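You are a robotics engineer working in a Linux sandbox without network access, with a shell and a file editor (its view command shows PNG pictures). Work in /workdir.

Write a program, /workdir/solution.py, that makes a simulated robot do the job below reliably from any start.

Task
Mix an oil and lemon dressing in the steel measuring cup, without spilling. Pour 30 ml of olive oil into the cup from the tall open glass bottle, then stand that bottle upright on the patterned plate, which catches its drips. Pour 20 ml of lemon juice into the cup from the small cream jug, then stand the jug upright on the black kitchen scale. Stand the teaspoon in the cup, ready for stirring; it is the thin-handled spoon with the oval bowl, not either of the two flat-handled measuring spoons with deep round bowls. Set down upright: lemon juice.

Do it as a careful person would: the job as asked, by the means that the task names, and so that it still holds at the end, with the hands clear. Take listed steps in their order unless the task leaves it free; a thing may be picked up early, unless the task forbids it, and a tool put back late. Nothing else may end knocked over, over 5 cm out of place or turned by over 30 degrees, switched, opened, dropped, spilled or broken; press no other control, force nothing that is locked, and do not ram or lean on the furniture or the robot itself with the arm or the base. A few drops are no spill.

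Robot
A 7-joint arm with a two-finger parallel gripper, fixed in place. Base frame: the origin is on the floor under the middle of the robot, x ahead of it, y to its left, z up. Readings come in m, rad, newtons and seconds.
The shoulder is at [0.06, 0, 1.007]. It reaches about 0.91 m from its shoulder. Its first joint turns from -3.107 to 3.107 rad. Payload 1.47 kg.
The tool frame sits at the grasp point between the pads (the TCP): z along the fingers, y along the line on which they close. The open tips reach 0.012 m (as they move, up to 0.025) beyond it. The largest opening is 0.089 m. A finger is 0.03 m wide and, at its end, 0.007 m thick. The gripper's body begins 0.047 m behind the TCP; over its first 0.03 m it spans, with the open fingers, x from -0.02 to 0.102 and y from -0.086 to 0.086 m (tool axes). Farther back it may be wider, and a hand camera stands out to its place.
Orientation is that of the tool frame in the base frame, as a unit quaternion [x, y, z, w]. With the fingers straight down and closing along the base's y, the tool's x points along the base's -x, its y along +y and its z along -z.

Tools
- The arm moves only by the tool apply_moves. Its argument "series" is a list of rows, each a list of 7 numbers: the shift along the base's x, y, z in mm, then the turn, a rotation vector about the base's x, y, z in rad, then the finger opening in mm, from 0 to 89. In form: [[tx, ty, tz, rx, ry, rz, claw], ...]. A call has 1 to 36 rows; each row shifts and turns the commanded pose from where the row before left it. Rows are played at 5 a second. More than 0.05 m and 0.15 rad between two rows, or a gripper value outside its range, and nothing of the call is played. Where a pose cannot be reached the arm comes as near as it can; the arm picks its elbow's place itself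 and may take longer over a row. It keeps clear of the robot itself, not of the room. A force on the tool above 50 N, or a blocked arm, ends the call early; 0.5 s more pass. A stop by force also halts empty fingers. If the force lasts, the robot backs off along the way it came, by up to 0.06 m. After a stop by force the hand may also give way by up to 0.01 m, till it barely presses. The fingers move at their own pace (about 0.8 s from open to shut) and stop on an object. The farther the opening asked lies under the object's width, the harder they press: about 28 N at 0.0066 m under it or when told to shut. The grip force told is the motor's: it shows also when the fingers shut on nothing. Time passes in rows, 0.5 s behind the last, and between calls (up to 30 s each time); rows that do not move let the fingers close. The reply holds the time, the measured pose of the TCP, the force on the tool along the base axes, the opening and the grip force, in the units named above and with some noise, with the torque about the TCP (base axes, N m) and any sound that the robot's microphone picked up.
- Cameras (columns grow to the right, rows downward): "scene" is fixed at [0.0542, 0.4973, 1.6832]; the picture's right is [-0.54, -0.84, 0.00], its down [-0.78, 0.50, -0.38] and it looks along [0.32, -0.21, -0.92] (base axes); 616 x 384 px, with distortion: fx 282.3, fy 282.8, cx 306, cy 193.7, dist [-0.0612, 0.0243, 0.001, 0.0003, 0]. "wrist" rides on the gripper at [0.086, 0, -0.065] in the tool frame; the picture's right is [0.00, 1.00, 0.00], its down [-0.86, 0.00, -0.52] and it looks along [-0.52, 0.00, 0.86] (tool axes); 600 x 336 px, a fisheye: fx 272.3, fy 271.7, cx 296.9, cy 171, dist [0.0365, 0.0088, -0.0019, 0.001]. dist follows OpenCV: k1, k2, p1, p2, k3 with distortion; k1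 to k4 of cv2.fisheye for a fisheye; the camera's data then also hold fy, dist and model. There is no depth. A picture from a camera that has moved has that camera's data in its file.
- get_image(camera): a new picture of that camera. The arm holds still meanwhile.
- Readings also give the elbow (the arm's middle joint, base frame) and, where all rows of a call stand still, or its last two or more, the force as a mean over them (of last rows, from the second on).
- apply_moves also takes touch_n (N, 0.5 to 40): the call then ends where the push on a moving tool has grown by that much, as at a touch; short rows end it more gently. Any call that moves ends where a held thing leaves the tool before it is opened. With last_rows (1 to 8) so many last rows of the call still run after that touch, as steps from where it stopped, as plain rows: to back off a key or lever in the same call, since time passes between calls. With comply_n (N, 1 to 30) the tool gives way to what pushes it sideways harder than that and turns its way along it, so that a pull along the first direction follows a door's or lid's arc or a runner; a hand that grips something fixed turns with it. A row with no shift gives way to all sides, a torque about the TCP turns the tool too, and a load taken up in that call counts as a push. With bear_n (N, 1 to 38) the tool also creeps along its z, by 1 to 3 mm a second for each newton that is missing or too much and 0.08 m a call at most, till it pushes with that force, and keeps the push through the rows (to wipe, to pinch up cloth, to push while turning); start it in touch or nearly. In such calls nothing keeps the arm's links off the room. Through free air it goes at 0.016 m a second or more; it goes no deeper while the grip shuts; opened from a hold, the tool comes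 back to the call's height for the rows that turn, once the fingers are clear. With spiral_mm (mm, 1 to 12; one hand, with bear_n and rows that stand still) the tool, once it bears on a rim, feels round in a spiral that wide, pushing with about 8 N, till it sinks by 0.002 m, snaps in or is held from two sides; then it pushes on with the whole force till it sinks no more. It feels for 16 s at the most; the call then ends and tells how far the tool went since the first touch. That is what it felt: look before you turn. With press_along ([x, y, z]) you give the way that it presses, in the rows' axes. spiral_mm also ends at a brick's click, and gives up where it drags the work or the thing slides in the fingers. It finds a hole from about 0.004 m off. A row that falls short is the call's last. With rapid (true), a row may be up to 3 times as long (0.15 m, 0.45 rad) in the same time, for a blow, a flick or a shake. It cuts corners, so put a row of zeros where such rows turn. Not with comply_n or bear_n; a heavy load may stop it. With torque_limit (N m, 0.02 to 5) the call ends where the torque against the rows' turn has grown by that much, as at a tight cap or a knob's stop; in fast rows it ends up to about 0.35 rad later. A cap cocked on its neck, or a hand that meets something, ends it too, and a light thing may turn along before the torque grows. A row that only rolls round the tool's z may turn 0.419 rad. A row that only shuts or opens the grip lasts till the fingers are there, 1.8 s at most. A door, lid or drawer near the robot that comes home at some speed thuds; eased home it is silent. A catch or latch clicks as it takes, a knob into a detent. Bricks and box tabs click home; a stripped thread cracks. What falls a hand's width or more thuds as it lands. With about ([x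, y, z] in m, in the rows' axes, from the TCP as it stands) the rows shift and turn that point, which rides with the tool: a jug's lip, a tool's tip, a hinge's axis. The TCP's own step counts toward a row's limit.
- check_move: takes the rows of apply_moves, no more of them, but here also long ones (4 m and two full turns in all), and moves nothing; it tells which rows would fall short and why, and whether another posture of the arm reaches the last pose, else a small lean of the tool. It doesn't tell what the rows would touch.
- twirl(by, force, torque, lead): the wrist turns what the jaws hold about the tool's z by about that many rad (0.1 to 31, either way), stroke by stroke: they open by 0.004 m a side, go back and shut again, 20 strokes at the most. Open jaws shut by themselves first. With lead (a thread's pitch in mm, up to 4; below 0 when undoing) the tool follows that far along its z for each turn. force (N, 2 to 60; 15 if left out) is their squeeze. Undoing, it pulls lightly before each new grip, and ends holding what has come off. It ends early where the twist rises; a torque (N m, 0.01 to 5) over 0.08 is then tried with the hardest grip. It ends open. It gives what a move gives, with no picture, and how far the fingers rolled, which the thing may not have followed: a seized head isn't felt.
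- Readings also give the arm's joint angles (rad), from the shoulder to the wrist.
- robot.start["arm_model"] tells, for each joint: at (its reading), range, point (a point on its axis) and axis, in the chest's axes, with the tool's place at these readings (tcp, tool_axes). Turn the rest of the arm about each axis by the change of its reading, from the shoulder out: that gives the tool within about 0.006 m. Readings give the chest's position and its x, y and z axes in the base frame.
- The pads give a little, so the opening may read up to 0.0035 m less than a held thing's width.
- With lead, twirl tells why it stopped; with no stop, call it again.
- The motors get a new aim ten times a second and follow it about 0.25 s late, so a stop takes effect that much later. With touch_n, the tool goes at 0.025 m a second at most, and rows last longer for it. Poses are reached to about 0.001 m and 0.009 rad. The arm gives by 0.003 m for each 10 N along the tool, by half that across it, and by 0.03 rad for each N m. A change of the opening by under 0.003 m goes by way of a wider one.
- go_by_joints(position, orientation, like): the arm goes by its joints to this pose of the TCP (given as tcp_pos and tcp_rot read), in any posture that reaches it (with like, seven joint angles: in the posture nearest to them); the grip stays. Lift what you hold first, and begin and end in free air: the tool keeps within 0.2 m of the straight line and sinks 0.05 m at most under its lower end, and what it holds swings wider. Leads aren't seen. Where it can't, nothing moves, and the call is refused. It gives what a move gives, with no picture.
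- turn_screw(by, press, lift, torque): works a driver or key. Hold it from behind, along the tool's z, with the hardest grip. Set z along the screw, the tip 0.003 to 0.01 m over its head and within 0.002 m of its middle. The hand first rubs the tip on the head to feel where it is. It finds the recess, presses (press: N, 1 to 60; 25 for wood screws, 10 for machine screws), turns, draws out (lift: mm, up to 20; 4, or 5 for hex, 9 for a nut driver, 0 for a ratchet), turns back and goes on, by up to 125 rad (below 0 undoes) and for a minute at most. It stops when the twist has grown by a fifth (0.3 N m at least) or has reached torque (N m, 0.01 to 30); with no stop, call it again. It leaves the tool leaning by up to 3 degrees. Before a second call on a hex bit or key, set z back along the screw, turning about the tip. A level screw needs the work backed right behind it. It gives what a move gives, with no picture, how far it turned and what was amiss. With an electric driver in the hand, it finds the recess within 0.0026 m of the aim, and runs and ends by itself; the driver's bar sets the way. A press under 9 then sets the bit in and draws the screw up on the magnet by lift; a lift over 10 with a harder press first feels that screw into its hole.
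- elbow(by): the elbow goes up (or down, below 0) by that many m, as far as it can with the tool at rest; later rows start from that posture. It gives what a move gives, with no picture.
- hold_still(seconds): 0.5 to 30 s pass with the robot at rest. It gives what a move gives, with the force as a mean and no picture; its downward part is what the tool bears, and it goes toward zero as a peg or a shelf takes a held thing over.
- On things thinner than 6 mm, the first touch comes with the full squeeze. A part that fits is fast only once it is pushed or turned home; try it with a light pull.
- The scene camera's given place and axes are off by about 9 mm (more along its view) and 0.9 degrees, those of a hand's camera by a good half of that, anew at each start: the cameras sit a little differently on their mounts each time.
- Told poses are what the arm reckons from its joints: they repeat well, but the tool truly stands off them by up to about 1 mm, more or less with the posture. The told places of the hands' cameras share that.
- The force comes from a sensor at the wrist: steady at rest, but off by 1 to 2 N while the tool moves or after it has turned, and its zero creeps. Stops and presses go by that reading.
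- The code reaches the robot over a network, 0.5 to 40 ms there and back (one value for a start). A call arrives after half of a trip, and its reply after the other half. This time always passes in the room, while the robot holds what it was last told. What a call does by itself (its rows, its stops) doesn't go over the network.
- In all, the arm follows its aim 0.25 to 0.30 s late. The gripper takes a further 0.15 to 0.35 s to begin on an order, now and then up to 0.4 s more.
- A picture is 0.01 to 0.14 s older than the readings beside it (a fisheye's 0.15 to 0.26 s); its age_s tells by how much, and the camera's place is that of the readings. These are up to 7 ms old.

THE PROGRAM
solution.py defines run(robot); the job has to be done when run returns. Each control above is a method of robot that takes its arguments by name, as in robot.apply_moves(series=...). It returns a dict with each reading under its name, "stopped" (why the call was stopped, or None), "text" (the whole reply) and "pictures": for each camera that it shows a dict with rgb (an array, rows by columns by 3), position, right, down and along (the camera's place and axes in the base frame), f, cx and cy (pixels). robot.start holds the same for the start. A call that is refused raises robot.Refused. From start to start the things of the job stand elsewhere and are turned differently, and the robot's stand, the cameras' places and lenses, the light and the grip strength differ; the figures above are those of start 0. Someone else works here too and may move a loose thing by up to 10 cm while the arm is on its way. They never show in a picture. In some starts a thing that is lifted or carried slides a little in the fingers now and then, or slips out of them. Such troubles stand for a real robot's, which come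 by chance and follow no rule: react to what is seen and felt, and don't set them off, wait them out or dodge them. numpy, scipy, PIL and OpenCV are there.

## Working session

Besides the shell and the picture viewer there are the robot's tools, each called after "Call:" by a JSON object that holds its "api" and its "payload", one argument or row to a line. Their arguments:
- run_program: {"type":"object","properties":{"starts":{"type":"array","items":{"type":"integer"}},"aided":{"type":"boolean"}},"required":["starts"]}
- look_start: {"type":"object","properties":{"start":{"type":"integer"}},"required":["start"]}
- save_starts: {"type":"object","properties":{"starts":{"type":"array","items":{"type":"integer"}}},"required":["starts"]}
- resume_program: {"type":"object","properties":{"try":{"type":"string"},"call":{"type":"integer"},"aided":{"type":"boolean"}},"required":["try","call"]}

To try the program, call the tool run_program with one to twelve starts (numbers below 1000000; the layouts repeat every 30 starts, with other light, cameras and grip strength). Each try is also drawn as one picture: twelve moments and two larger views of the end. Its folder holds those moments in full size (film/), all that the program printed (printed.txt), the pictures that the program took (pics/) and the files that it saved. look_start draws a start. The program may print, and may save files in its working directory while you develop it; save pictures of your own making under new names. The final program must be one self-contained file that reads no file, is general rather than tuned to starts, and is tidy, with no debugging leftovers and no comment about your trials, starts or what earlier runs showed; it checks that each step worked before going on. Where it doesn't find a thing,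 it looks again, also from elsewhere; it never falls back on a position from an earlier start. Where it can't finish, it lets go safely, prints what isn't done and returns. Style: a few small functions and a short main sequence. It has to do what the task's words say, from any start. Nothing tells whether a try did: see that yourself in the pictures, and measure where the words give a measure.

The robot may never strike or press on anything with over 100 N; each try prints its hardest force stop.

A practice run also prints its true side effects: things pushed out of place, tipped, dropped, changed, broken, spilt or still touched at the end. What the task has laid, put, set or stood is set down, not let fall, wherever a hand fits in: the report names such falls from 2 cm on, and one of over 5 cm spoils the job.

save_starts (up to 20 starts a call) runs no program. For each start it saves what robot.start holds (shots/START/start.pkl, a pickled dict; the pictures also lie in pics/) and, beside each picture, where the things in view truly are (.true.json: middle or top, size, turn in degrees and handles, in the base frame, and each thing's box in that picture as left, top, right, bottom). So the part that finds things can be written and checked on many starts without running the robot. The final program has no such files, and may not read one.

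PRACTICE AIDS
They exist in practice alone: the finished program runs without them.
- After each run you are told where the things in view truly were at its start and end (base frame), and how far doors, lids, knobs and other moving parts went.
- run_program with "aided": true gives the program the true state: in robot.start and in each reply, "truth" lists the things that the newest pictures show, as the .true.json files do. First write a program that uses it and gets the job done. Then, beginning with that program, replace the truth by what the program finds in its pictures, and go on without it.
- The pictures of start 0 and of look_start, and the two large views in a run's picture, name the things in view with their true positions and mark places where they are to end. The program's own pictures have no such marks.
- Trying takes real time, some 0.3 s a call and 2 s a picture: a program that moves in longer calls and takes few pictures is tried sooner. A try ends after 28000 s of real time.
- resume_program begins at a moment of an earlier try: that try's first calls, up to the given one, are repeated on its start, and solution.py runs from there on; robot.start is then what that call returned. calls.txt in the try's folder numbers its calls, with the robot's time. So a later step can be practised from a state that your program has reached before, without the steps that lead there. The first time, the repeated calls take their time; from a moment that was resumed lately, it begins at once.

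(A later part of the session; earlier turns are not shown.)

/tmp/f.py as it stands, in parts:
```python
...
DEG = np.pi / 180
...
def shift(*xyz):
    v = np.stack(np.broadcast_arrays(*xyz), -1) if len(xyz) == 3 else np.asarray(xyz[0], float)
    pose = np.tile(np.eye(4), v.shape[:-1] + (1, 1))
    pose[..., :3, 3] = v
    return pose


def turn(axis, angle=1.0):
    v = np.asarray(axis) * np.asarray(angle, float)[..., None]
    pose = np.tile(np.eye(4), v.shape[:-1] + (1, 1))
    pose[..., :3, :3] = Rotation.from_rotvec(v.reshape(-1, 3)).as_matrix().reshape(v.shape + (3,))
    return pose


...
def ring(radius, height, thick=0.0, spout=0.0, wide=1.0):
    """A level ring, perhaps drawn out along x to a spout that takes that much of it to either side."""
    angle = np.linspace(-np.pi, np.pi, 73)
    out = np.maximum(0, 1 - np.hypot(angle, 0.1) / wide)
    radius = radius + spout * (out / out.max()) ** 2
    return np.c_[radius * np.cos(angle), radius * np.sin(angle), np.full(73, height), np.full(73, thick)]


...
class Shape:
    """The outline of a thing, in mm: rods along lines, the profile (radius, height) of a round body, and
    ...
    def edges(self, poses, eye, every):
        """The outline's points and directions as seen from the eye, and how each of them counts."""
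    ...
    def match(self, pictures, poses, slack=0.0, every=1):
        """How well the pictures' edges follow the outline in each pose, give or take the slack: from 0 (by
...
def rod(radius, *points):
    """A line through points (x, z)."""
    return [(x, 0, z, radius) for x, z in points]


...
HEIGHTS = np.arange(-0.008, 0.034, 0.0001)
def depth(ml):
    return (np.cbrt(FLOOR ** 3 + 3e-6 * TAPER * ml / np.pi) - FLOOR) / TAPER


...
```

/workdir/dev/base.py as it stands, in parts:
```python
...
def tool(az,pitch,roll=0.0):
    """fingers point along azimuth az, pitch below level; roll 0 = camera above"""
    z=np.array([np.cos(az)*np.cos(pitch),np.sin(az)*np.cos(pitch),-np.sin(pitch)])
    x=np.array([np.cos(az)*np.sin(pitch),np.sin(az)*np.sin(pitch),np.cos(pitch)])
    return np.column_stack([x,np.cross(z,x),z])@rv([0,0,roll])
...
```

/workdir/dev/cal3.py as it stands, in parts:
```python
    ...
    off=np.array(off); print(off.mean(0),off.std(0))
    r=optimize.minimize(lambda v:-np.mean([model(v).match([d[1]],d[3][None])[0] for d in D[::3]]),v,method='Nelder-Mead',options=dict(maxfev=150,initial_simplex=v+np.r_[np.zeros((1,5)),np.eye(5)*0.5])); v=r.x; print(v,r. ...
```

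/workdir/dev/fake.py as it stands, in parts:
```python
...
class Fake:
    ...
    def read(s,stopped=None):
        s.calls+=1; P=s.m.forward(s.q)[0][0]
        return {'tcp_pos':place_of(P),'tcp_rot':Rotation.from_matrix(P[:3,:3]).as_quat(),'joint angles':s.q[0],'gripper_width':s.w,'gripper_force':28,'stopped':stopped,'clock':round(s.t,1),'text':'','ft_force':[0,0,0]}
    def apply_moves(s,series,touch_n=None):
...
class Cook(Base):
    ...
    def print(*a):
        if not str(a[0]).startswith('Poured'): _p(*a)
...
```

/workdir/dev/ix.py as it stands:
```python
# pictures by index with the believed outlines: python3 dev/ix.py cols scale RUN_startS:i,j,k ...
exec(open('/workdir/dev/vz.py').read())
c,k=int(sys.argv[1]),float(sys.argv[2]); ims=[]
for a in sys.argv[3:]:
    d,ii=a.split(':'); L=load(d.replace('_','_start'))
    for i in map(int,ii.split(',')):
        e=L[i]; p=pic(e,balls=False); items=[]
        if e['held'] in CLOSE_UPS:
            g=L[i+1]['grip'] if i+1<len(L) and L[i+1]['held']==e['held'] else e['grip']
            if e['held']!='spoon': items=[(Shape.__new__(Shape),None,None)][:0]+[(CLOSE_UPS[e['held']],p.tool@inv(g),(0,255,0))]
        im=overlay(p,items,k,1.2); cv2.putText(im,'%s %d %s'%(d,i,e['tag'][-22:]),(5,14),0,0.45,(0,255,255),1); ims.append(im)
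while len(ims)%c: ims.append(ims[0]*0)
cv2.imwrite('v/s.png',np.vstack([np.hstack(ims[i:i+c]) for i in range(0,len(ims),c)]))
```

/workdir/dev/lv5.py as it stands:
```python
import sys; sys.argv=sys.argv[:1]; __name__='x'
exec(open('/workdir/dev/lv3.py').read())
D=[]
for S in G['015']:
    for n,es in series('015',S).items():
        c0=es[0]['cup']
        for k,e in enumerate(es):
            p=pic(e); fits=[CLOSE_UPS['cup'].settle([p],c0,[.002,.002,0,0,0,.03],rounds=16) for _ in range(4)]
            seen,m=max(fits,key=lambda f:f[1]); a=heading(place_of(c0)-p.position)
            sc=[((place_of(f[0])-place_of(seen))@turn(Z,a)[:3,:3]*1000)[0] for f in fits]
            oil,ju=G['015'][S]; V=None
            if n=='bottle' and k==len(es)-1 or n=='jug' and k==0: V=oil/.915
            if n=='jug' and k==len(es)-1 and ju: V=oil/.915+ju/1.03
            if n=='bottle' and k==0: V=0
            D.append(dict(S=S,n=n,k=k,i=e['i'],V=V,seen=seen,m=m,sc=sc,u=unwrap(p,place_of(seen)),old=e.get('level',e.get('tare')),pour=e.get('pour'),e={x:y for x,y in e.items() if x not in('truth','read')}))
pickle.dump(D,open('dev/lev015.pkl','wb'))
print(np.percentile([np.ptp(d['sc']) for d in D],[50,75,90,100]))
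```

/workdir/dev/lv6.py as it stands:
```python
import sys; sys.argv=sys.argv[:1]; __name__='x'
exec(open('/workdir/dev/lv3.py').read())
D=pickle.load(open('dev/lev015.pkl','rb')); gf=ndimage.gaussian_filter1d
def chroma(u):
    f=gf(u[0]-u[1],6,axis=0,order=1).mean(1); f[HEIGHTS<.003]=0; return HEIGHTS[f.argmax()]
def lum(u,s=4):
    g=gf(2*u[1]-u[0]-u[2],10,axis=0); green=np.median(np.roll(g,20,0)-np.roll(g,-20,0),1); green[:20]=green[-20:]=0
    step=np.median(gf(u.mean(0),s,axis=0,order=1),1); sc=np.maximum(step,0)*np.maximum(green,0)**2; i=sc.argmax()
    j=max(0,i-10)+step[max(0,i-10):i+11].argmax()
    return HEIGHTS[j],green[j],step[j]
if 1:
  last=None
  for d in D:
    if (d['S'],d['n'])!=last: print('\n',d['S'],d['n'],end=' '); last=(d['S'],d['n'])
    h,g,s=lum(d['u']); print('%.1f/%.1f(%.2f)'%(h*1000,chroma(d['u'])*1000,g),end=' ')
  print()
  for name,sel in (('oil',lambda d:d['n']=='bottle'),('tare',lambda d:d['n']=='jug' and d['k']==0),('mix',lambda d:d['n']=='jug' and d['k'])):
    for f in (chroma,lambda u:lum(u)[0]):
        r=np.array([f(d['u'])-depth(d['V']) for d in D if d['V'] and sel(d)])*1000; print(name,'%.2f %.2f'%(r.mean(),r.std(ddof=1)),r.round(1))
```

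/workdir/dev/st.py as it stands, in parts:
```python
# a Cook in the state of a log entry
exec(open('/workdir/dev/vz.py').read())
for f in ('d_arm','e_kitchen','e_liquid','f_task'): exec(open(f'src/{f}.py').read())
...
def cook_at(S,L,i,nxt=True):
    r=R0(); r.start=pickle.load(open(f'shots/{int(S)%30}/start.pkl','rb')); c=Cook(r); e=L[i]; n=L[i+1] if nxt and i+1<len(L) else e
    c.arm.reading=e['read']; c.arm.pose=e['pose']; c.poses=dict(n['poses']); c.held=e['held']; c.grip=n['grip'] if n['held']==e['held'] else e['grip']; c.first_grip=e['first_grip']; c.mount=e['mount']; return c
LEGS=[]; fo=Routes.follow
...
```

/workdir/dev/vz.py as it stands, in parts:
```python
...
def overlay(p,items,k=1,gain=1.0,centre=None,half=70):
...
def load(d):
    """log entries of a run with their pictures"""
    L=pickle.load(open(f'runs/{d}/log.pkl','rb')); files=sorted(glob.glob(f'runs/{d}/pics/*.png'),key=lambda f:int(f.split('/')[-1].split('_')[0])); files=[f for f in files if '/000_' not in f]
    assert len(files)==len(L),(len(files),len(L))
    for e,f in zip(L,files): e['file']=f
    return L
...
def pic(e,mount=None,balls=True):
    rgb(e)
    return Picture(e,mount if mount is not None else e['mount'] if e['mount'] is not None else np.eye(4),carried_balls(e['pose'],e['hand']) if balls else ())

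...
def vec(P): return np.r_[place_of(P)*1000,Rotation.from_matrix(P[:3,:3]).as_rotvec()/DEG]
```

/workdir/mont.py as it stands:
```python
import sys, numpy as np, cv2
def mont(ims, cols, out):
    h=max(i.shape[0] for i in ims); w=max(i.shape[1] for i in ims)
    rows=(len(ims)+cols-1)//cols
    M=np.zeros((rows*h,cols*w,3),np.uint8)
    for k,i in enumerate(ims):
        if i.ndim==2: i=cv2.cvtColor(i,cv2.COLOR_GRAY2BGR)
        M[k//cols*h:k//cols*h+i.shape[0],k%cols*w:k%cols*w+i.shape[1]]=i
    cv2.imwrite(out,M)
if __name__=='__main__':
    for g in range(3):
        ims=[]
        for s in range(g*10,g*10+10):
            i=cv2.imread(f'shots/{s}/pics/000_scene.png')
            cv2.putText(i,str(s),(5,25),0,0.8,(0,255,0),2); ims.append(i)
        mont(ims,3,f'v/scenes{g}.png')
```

```bash
cd /workdir
cat >> dev/lv6.py <<'E'
from scipy.optimize import least_squares
vol=lambda h:np.interp(h,depth(np.arange(0,100,.1)),np.arange(0,100,.1))
SER={}
for d in D: SER.setdefault((d['S'],d['n']),[]).append(d)
def tints(u,h):
    i=np.searchsorted(HEIGHTS,h); g=np.median(u[:,max(0,i-35):i-10].mean(1)-u[:,i+20:i+45].mean(1),1); return g[1]-g[0],g[1]-g[2]
for n in ('bottle','jug'):
  for (S,m),ds in SER.items():
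    if m!=n: continue
    print(S,*['%.3f'%tints(d['u'],lum(d['u'])[0])[n=='jug'] for d in ds],end=' | ')
  print()
P={'bottle':[],'jug':[]}
for (S,n),ds in SER.items():
    hs=[lum(d['u'])[0] for d in ds]; ts=[tints(d['u'],h) for d,h in zip(ds,hs)]
    if n=='bottle': V=[vol(h-.00238) if t[0]>.012 else 0 for h,t in zip(hs,ts)]
    else: V=[max(.5,vol(h-hs[0]+depth(32)+.00085)-32) if t[1]>ts[0][1]+.05 else 0 for h,t in zip(hs,ts)]
    P[n].append((S,[(*d['pour'],a,b) for d,a,b in zip(ds[1:],V,V[1:])]))
for n,x0 in (('bottle',[83.6,31,8.4,.8]),('jug',[65.7,2.4,.9,.8])):
    A=np.array([r for S,rs in P[n] for r in rs])
    f=lambda x:np.maximum(0,(A[:,0]-x[0])*x[1]-A[:,2])*(1-np.exp(-(A[:,1]+x[3])/x[2]))-(A[:,3]-A[:,2])
    r=least_squares(f,x0,loss='soft_l1',f_scale=1,bounds=(0,100)); print(n,r.x,r.fun.std(),f(x0).mean(),f(x0).std()); k=0
    for S,rs in P[n]: print(S,*['%.1f/%.1fs:%.1f(%+.1f)'%(a,b,d,-r.fun[k+j]) for j,(a,b,c,d) in enumerate(rs)]); k+=len(rs)
E
python3 dev/lv6.py | tail -28
```

```text
mix 1.47 0.41 [1.8 1.1 1.6 1.2 1.6 0.7 2.  1.7]
1 -0.044 -0.050 0.044 0.050 0.051 | 2 -0.051 0.023 0.060 0.061 | 3 -0.001 -0.011 0.060 0.076 0.066 0.072 0.060 0.068 | 4 -0.020 0.044 0.064 0.060 0.068 | 5 -0.008 0.058 0.068 0.064 | 7 -0.050 -0.038 0.066 0.055 0.060 | 9 -0.028 -0.031 0.062 0.067 0.062 | 10 -0.029 -0.026 0.057 0.051 0.066 | 13 -0.038 -0.047 0.054 0.063 0.053 0.055 | 15 -0.047 -0.051 0.055 0.054 | 22 -0.058 -0.053 0.055 0.054 0.052 | 27 -0.022 0.055 0.055 0.067 0.061 0.062 | 
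1 0.065 0.063 0.184 0.179 | 2 0.061 0.203 0.166 0.190 | 3 0.075 0.222 0.193 0.226 | 4 0.047 0.174 0.134 0.134 | 5 0.030 0.161 0.181 0.151 | 9 0.049 0.033 0.143 0.200 | 10 0.032 0.134 0.115 0.112 | 13 0.064 0.200 0.185 0.213 0.195 | 15 0.070 0.166 0.229 0.213 | 22 0.035 0.035 0.184 0.138 0.153 | 27 0.059 0.168 0.174 0.170 | 
bottle [84.1136 28.5069  4.5749  1.1886] 1.8034580362550223 0.5690551171126106 3.136425629271373
1 84.4/1.7s:0.0(-3.9) 85.6/1.7s:19.7(-0.6) 85.6/1.9s:32.2(+1.1) 85.2/0.8s:32.2(-0.0)
2 84.4/1.8s:4.3(+1.0) 85.5/1.5s:20.4(+0.2) 86.0/1.4s:34.1(-0.9)
3 84.2/1.8s:0.0(-0.8) 85.1/2.1s:15.7(+1.3) 85.3/1.8s:23.0(-0.8) 85.7/1.6s:31.4(-1.1) 84.9/0.5s:31.4(-0.0) 85.1/0.6s:33.6(+2.2) 85.6/2.5s:37.5(-0.4)
4 84.4/1.7s:7.3(+3.1) 85.3/1.8s:20.9(+0.4) 85.1/1.8s:26.3(+2.2) 85.6/0.8s:32.5(+0.2)
5 84.4/1.7s:6.6(+2.6) 85.4/1.9s:23.5(+1.6) 85.7/1.7s:35.2(+1.9)
7 84.1/2.1s:0.0(-0.0) 84.9/2.5s:15.4(+2.6) 85.6/1.9s:24.0(-4.3) 85.6/1.8s:31.7(-0.5)
9 84.1/2.2s:0.0(-0.0) 85.6/1.4s:17.7(-0.9) 85.6/1.6s:26.9(-1.5) 86.2/1.5s:40.8(-0.7)
10 84.4/1.6s:0.0(-4.1) 85.8/1.5s:19.9(-0.9) 85.8/2.2s:33.0(-1.1) 85.3/0.1s:33.3(-0.1)
13 84.5/1.6s:0.0(-4.5) 85.6/1.4s:18.1(+0.2) 85.5/1.3s:26.6(-0.7) 85.2/0.7s:29.0(+1.3) 85.1/0.3s:30.1(+0.9)
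15 84.4/1.4s:0.0(-3.0) 85.6/1.8s:21.2(+1.4) 85.7/1.6s:33.3(+0.8)
22 84.3/1.3s:0.0(-2.5) 86.0/1.2s:23.7(+1.8) 85.7/1.1s:32.2(+0.3) 84.9/0.0s:32.2(-0.0)
27 84.5/1.6s:8.0(+3.2) 85.3/1.9s:18.7(-1.3) 85.7/1.3s:30.3(+1.0) 84.7/2.5s:30.3(-0.0) 85.3/0.9s:32.5(+0.8)
jug [67.8733  3.8359  5.3425  3.0557] 2.531177371099818 2.9670005210813812 3.1314629016109037
1 68.5/1.2s:0.0(-1.3) 73.0/1.2s:8.5(-2.4) 76.8/1.6s:21.3(-1.9)
2 68.9/1.4s:2.3(+0.1) 72.9/1.4s:16.6(+4.6) 73.5/2.5s:20.7(+1.0)
3 68.9/1.4s:0.5(-1.7) 73.1/1.0s:13.3(+2.4) 73.5/0.4s:14.8(-2.5)
4 69.1/1.2s:2.9(+0.3) 73.0/1.5s:15.7(+3.3) 74.0/0.2s:20.1(+0.8)
5 69.0/1.2s:0.7(-1.8) 72.9/1.7s:15.7(+4.2) 73.4/0.8s:18.9(+0.4)
9 68.3/1.6s:0.0(-1.0) 73.0/1.0s:10.5(-0.0) 76.6/1.5s:19.8(-3.8)
10 68.8/1.7s:2.3(+0.3) 72.9/1.2s:16.3(+4.5) 73.9/0.5s:19.5(+0.0)
13 69.1/1.1s:3.1(+0.6) 73.7/0.8s:16.3(+3.3) 74.2/0.2s:15.1(-4.9) 76.1/1.2s:24.4(+0.4)
15 68.2/1.8s:0.5(-0.3) 72.4/2.3s:10.7(-0.4) 75.9/1.5s:22.3(+0.0)
22 67.9/1.2s:0.0(-0.1) 71.7/1.4s:2.0(-6.2) 75.8/1.3s:16.3(-1.6) 76.5/0.8s:22.0(-3.0)
27 68.2/1.8s:1.2(+0.4) 72.5/1.5s:14.2(+3.6) 73.9/1.0s:22.0(+3.0)
```

```bash
cd /workdir && python3 dev/ix.py 3 1 015_15:53,55,57,61,63 015_4:44 015_1:54,55 015_2:61
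```

```text
(no output)
```

View /workdir/v/s.png

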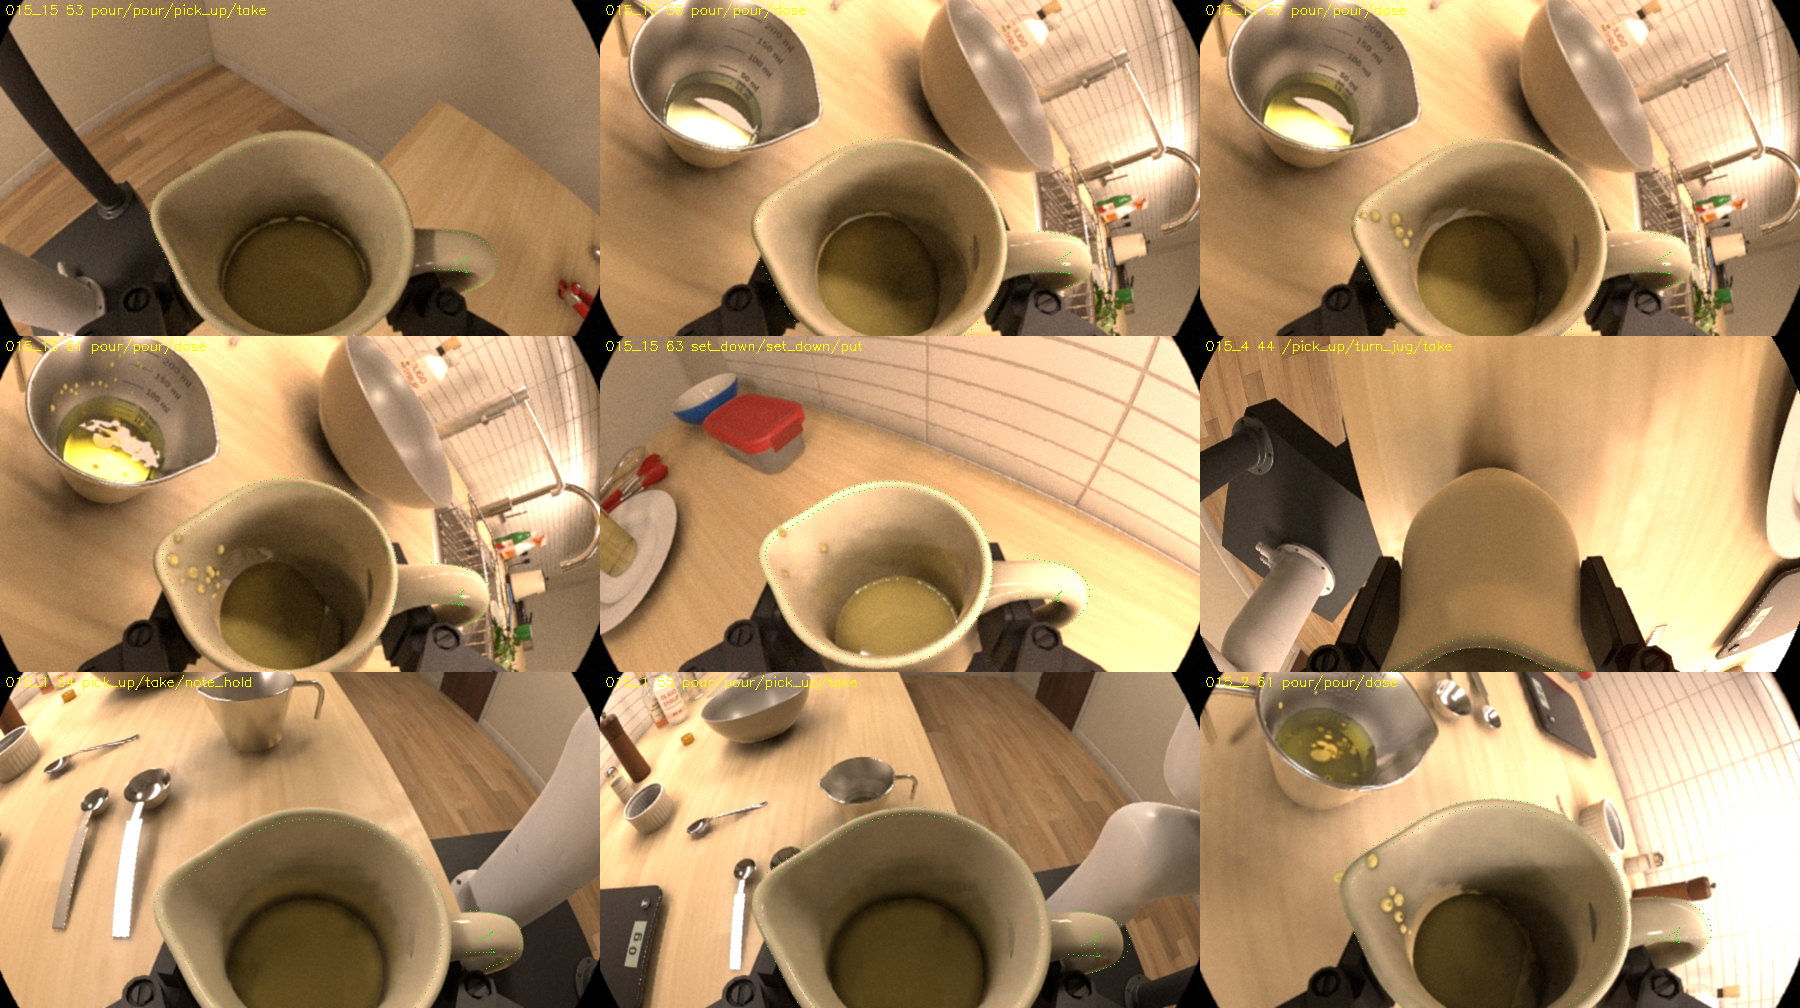

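```bash
cd /workdir
cat > dev/jm.py <<'E'
exec(open('/workdir/dev/vz.py').read())
from scipy.optimize import minimize
SER=[]
for S in (1,2,3,4,5,10,13,15,9,22,27):
    L=load(f'015_start{S}'); es=[e for e in L if e['held']=='jug' and 'turn' not in e['tag']]; w0=es[0]['read']['gripper_width']
    ok=[e for e in es if abs(e['read']['gripper_width']-w0)<.0004][:7]
    ps=[pic(e,balls=False) for e in ok]
    for p in ps: p.edges=p.edges[:3]+[None]*2; p.colour=None
    T=[e for e in L[:[id(x) for x in L].index(id(es[0]))] if 'jug' in e['true']][-1]['true']['jug']
    SER.append(dict(S=S,ps=ps,g=es[1]['first_grip'],T=T)); print(S,len(ps),w0,vec(es[1]['first_grip'])[:3],vec(inv(T)@ps[0].tool)[:3])
def model(x):
    r=ring(x[0],x[1],0,x[2],x[3]/10); r[:,2]+=x[4]*(np.hypot(r[:,0],r[:,1])-x[0])/x[2]
    return Shape([r,rod(x[5],(-40,x[6]),(-50,x[7]),(-61+x[8]*.7,81-x[8]*.7),(x[9],68),(x[10],55))],spacing=.001)
def score(sh,s,g,slack=0): return np.mean([sh.match([p],(p.tool@inv(g))[None],slack)[0] for p in s['ps']])
def pose_fit(sh,s,slack):
    f=lambda v:shift(v[0]/1000,v[1]/1000,v[3]/1000)@turn(Z,v[2]*DEG)@s['g']
    r=minimize(lambda v:-score(sh,s,f(v),slack)+.02*((f(v)[2,3]-.059)*1000)**2/4,np.zeros(4),method='Nelder-Mead',options=dict(initial_simplex=np.r_[np.zeros((1,4)),np.eye(4)*.7],maxfev=70)); s['g']=f(r.x); return -r.fun
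x=np.array([30.2,99.2,8.3,7.5,0,5.7,88,86,0,-69.5,-68.4])
for it,slack in enumerate((.0005,.0003,.0003,0,0)):
    sh=model(x); print([round(pose_fit(sh,s,slack),2) for s in SER])
    r=minimize(lambda x:-(lambda sh:np.mean([score(sh,s,s['g'],slack) for s in SER]))(model(x)),x,method='Nelder-Mead',options=dict(initial_simplex=x+np.r_[np.zeros((1,len(x))),np.eye(len(x))*.6],maxfev=260,adaptive=True)); x=r.x; print(x.round(2),r.fun,flush=True)
sh=model(x); ims=[]
for s in SER:
    print(s['S'],vec(s['g'])[:3],vec(inv(s['T'])@s['ps'][0].tool@inv(s['g']))[[0,1,2,5]]); p=s['ps'][-1]; ims.append(overlay(p,[(sh,p.tool@inv(s['g']),(0,255,0))],1,1.2)[100:,80:540])
pickle.dump((x,{s['S']:s['g'] for s in SER}),open('dev/jm.pkl','wb'))
ims.append(ims[0]*0); cv2.imwrite('v/s.png',np.vstack([np.hstack(ims[i:i+4]) for i in (0,4,8)]))
E
time OMP_NUM_THREADS=1 python3 dev/jm.py
```

```text
1 7 0.0724 [ 0.8112 -0.6538 58.8801] [-1.439  -1.0587 58.6493]
2 7 0.0724 [-0.1643  0.4655 58.0794] [-0.8584 -1.2797 59.1832]
3 7 0.0727 [ 0.6966  0.0399 58.5149] [-2.1447 -1.3545 58.2213]
4 7 0.0723 [ 0.4658 -0.4305 58.6188] [-1.9631 -0.5464 59.7305]
5 7 0.0728 [ 0.2698 -0.0993 58.5161] [ 0.618  -0.0081 59.3064]
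10 7 0.0728 [ 0.0463  0.3247 57.599 ] [ 0.37    0.2295 58.8929]
13 7 0.0728 [ 0.5074 -0.5403 57.8878] [-0.8065 -1.0351 58.8243]
15 3 0.0724 [-0.1389  0.4691 58.3383] [-1.0879 -0.2454 59.3687]
9 1 0.0727 [ 0.2072 -0.0919 57.6902] [-2.2368 -1.0795 58.5186]
22 2 0.0728 [ 0.452  -1.049  57.9077] [-0.4136 -1.0897 58.6433]
27 3 0.0728 [ 0.2861  1.0816 58.0555] [-0.1235  0.3328 59.4067]
[np.float64(0.5), np.float64(0.49), np.float64(0.47), np.float64(0.47), np.float64(0.51), np.float64(0.57), np.float64(0.43), np.float64(0.49), np.float64(0.59), np.float64(0.56), np.float64(0.51)]
[ 30.33  99.2    8.01   7.39  -0.13   6.21  87.85  86.89   0.33 -70.1  -68.81] -0.521806086036109
[np.float64(0.58), np.float64(0.6), np.float64(0.56), np.float64(0.6), np.float64(0.64), np.float64(0.68), np.float64(0.5), np.float64(0.62), np.float64(0.66), np.float64(0.68), np.float64(0.62)]
[ 30.34  99.24   8.12   7.2   -0.27   6.33  87.61  86.8    0.36 -70.2  -69.24] -0.619421812571818
[np.float64(0.58), np.float64(0.6), np.float64(0.57), np.float64(0.6), np.float64(0.64), np.float64(0.68), np.float64(0.51), np.float64(0.62), np.float64(0.67), np.float64(0.68), np.float64(0.62)]
[ 30.35  99.26   8.09   7.21  -0.3    6.36  87.49  86.68   0.28 -70.27 -69.6 ] -0.620880345879637
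[np.float64(0.61), np.float64(0.67), np.float64(0.61), np.float64(0.67), np.float64(0.7), np.float64(0.73), np.float64(0.55), np.float64(0.68), np.float64(0.71), np.float64(0.75), np.float64(0.66)]
[ 30.33  99.32   8.23   7.11  -0.42   6.42  87.31  86.55   0.34 -70.26 -69.54] -0.6719716194634219
[np.float64(0.61), np.float64(0.67), np.float64(0.62), np.float64(0.67), np.float64(0.7), np.float64(0.73), np.float64(0.55), np.float64(0.68), np.float64(0.71), np.float64(0.75), np.float64(0.67)]
[ 30.35  99.33   8.23   7.04  -0.35   6.44  87.14  86.45   0.36 -70.29 -69.6 ] -0.6732486993976092
1 [ 0.8499 -1.4958 58.4025] [-2.4328  0.4164  0.2494  1.4429]
2 [-0.3588  0.3557 58.2361] [-0.3766 -1.4708  0.943  -0.4377]
3 [ 0.6123 -1.0582 58.2312] [-2.9033 -0.3272 -0.0115  1.2751]
4 [ 0.2018 -0.4087 58.4588] [-2.0627 -0.2702  1.2716 -0.283 ]
5 [ 0.1109 -0.3155 58.4293] [ 0.5167  0.3366  0.8781 -0.8238]
10 [ 0.1777  0.299  57.396 ] [ 0.2318 -0.145   1.4995 -0.6171]
13 [ 0.7929  0.1283 58.0377] [-1.727  -1.4189  0.7908 -1.4125]
15 [ 0.0418  0.2722 57.891 ] [-1.0445 -0.511   1.478   0.6169]
9 [-0.0965  1.1487 59.1768] [-1.9904 -2.1877 -0.6565 -0.0659]
22 [ 0.4648 -0.9904 57.8432] [-0.9736 -0.2224  0.8031 -0.304 ]
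27 [ 0.4471  1.1874 57.9252] [-0.7552 -0.8     1.4795 -1.0123]
real	0m46.792s
user	0m46.010s
sys	0m0.428s
```

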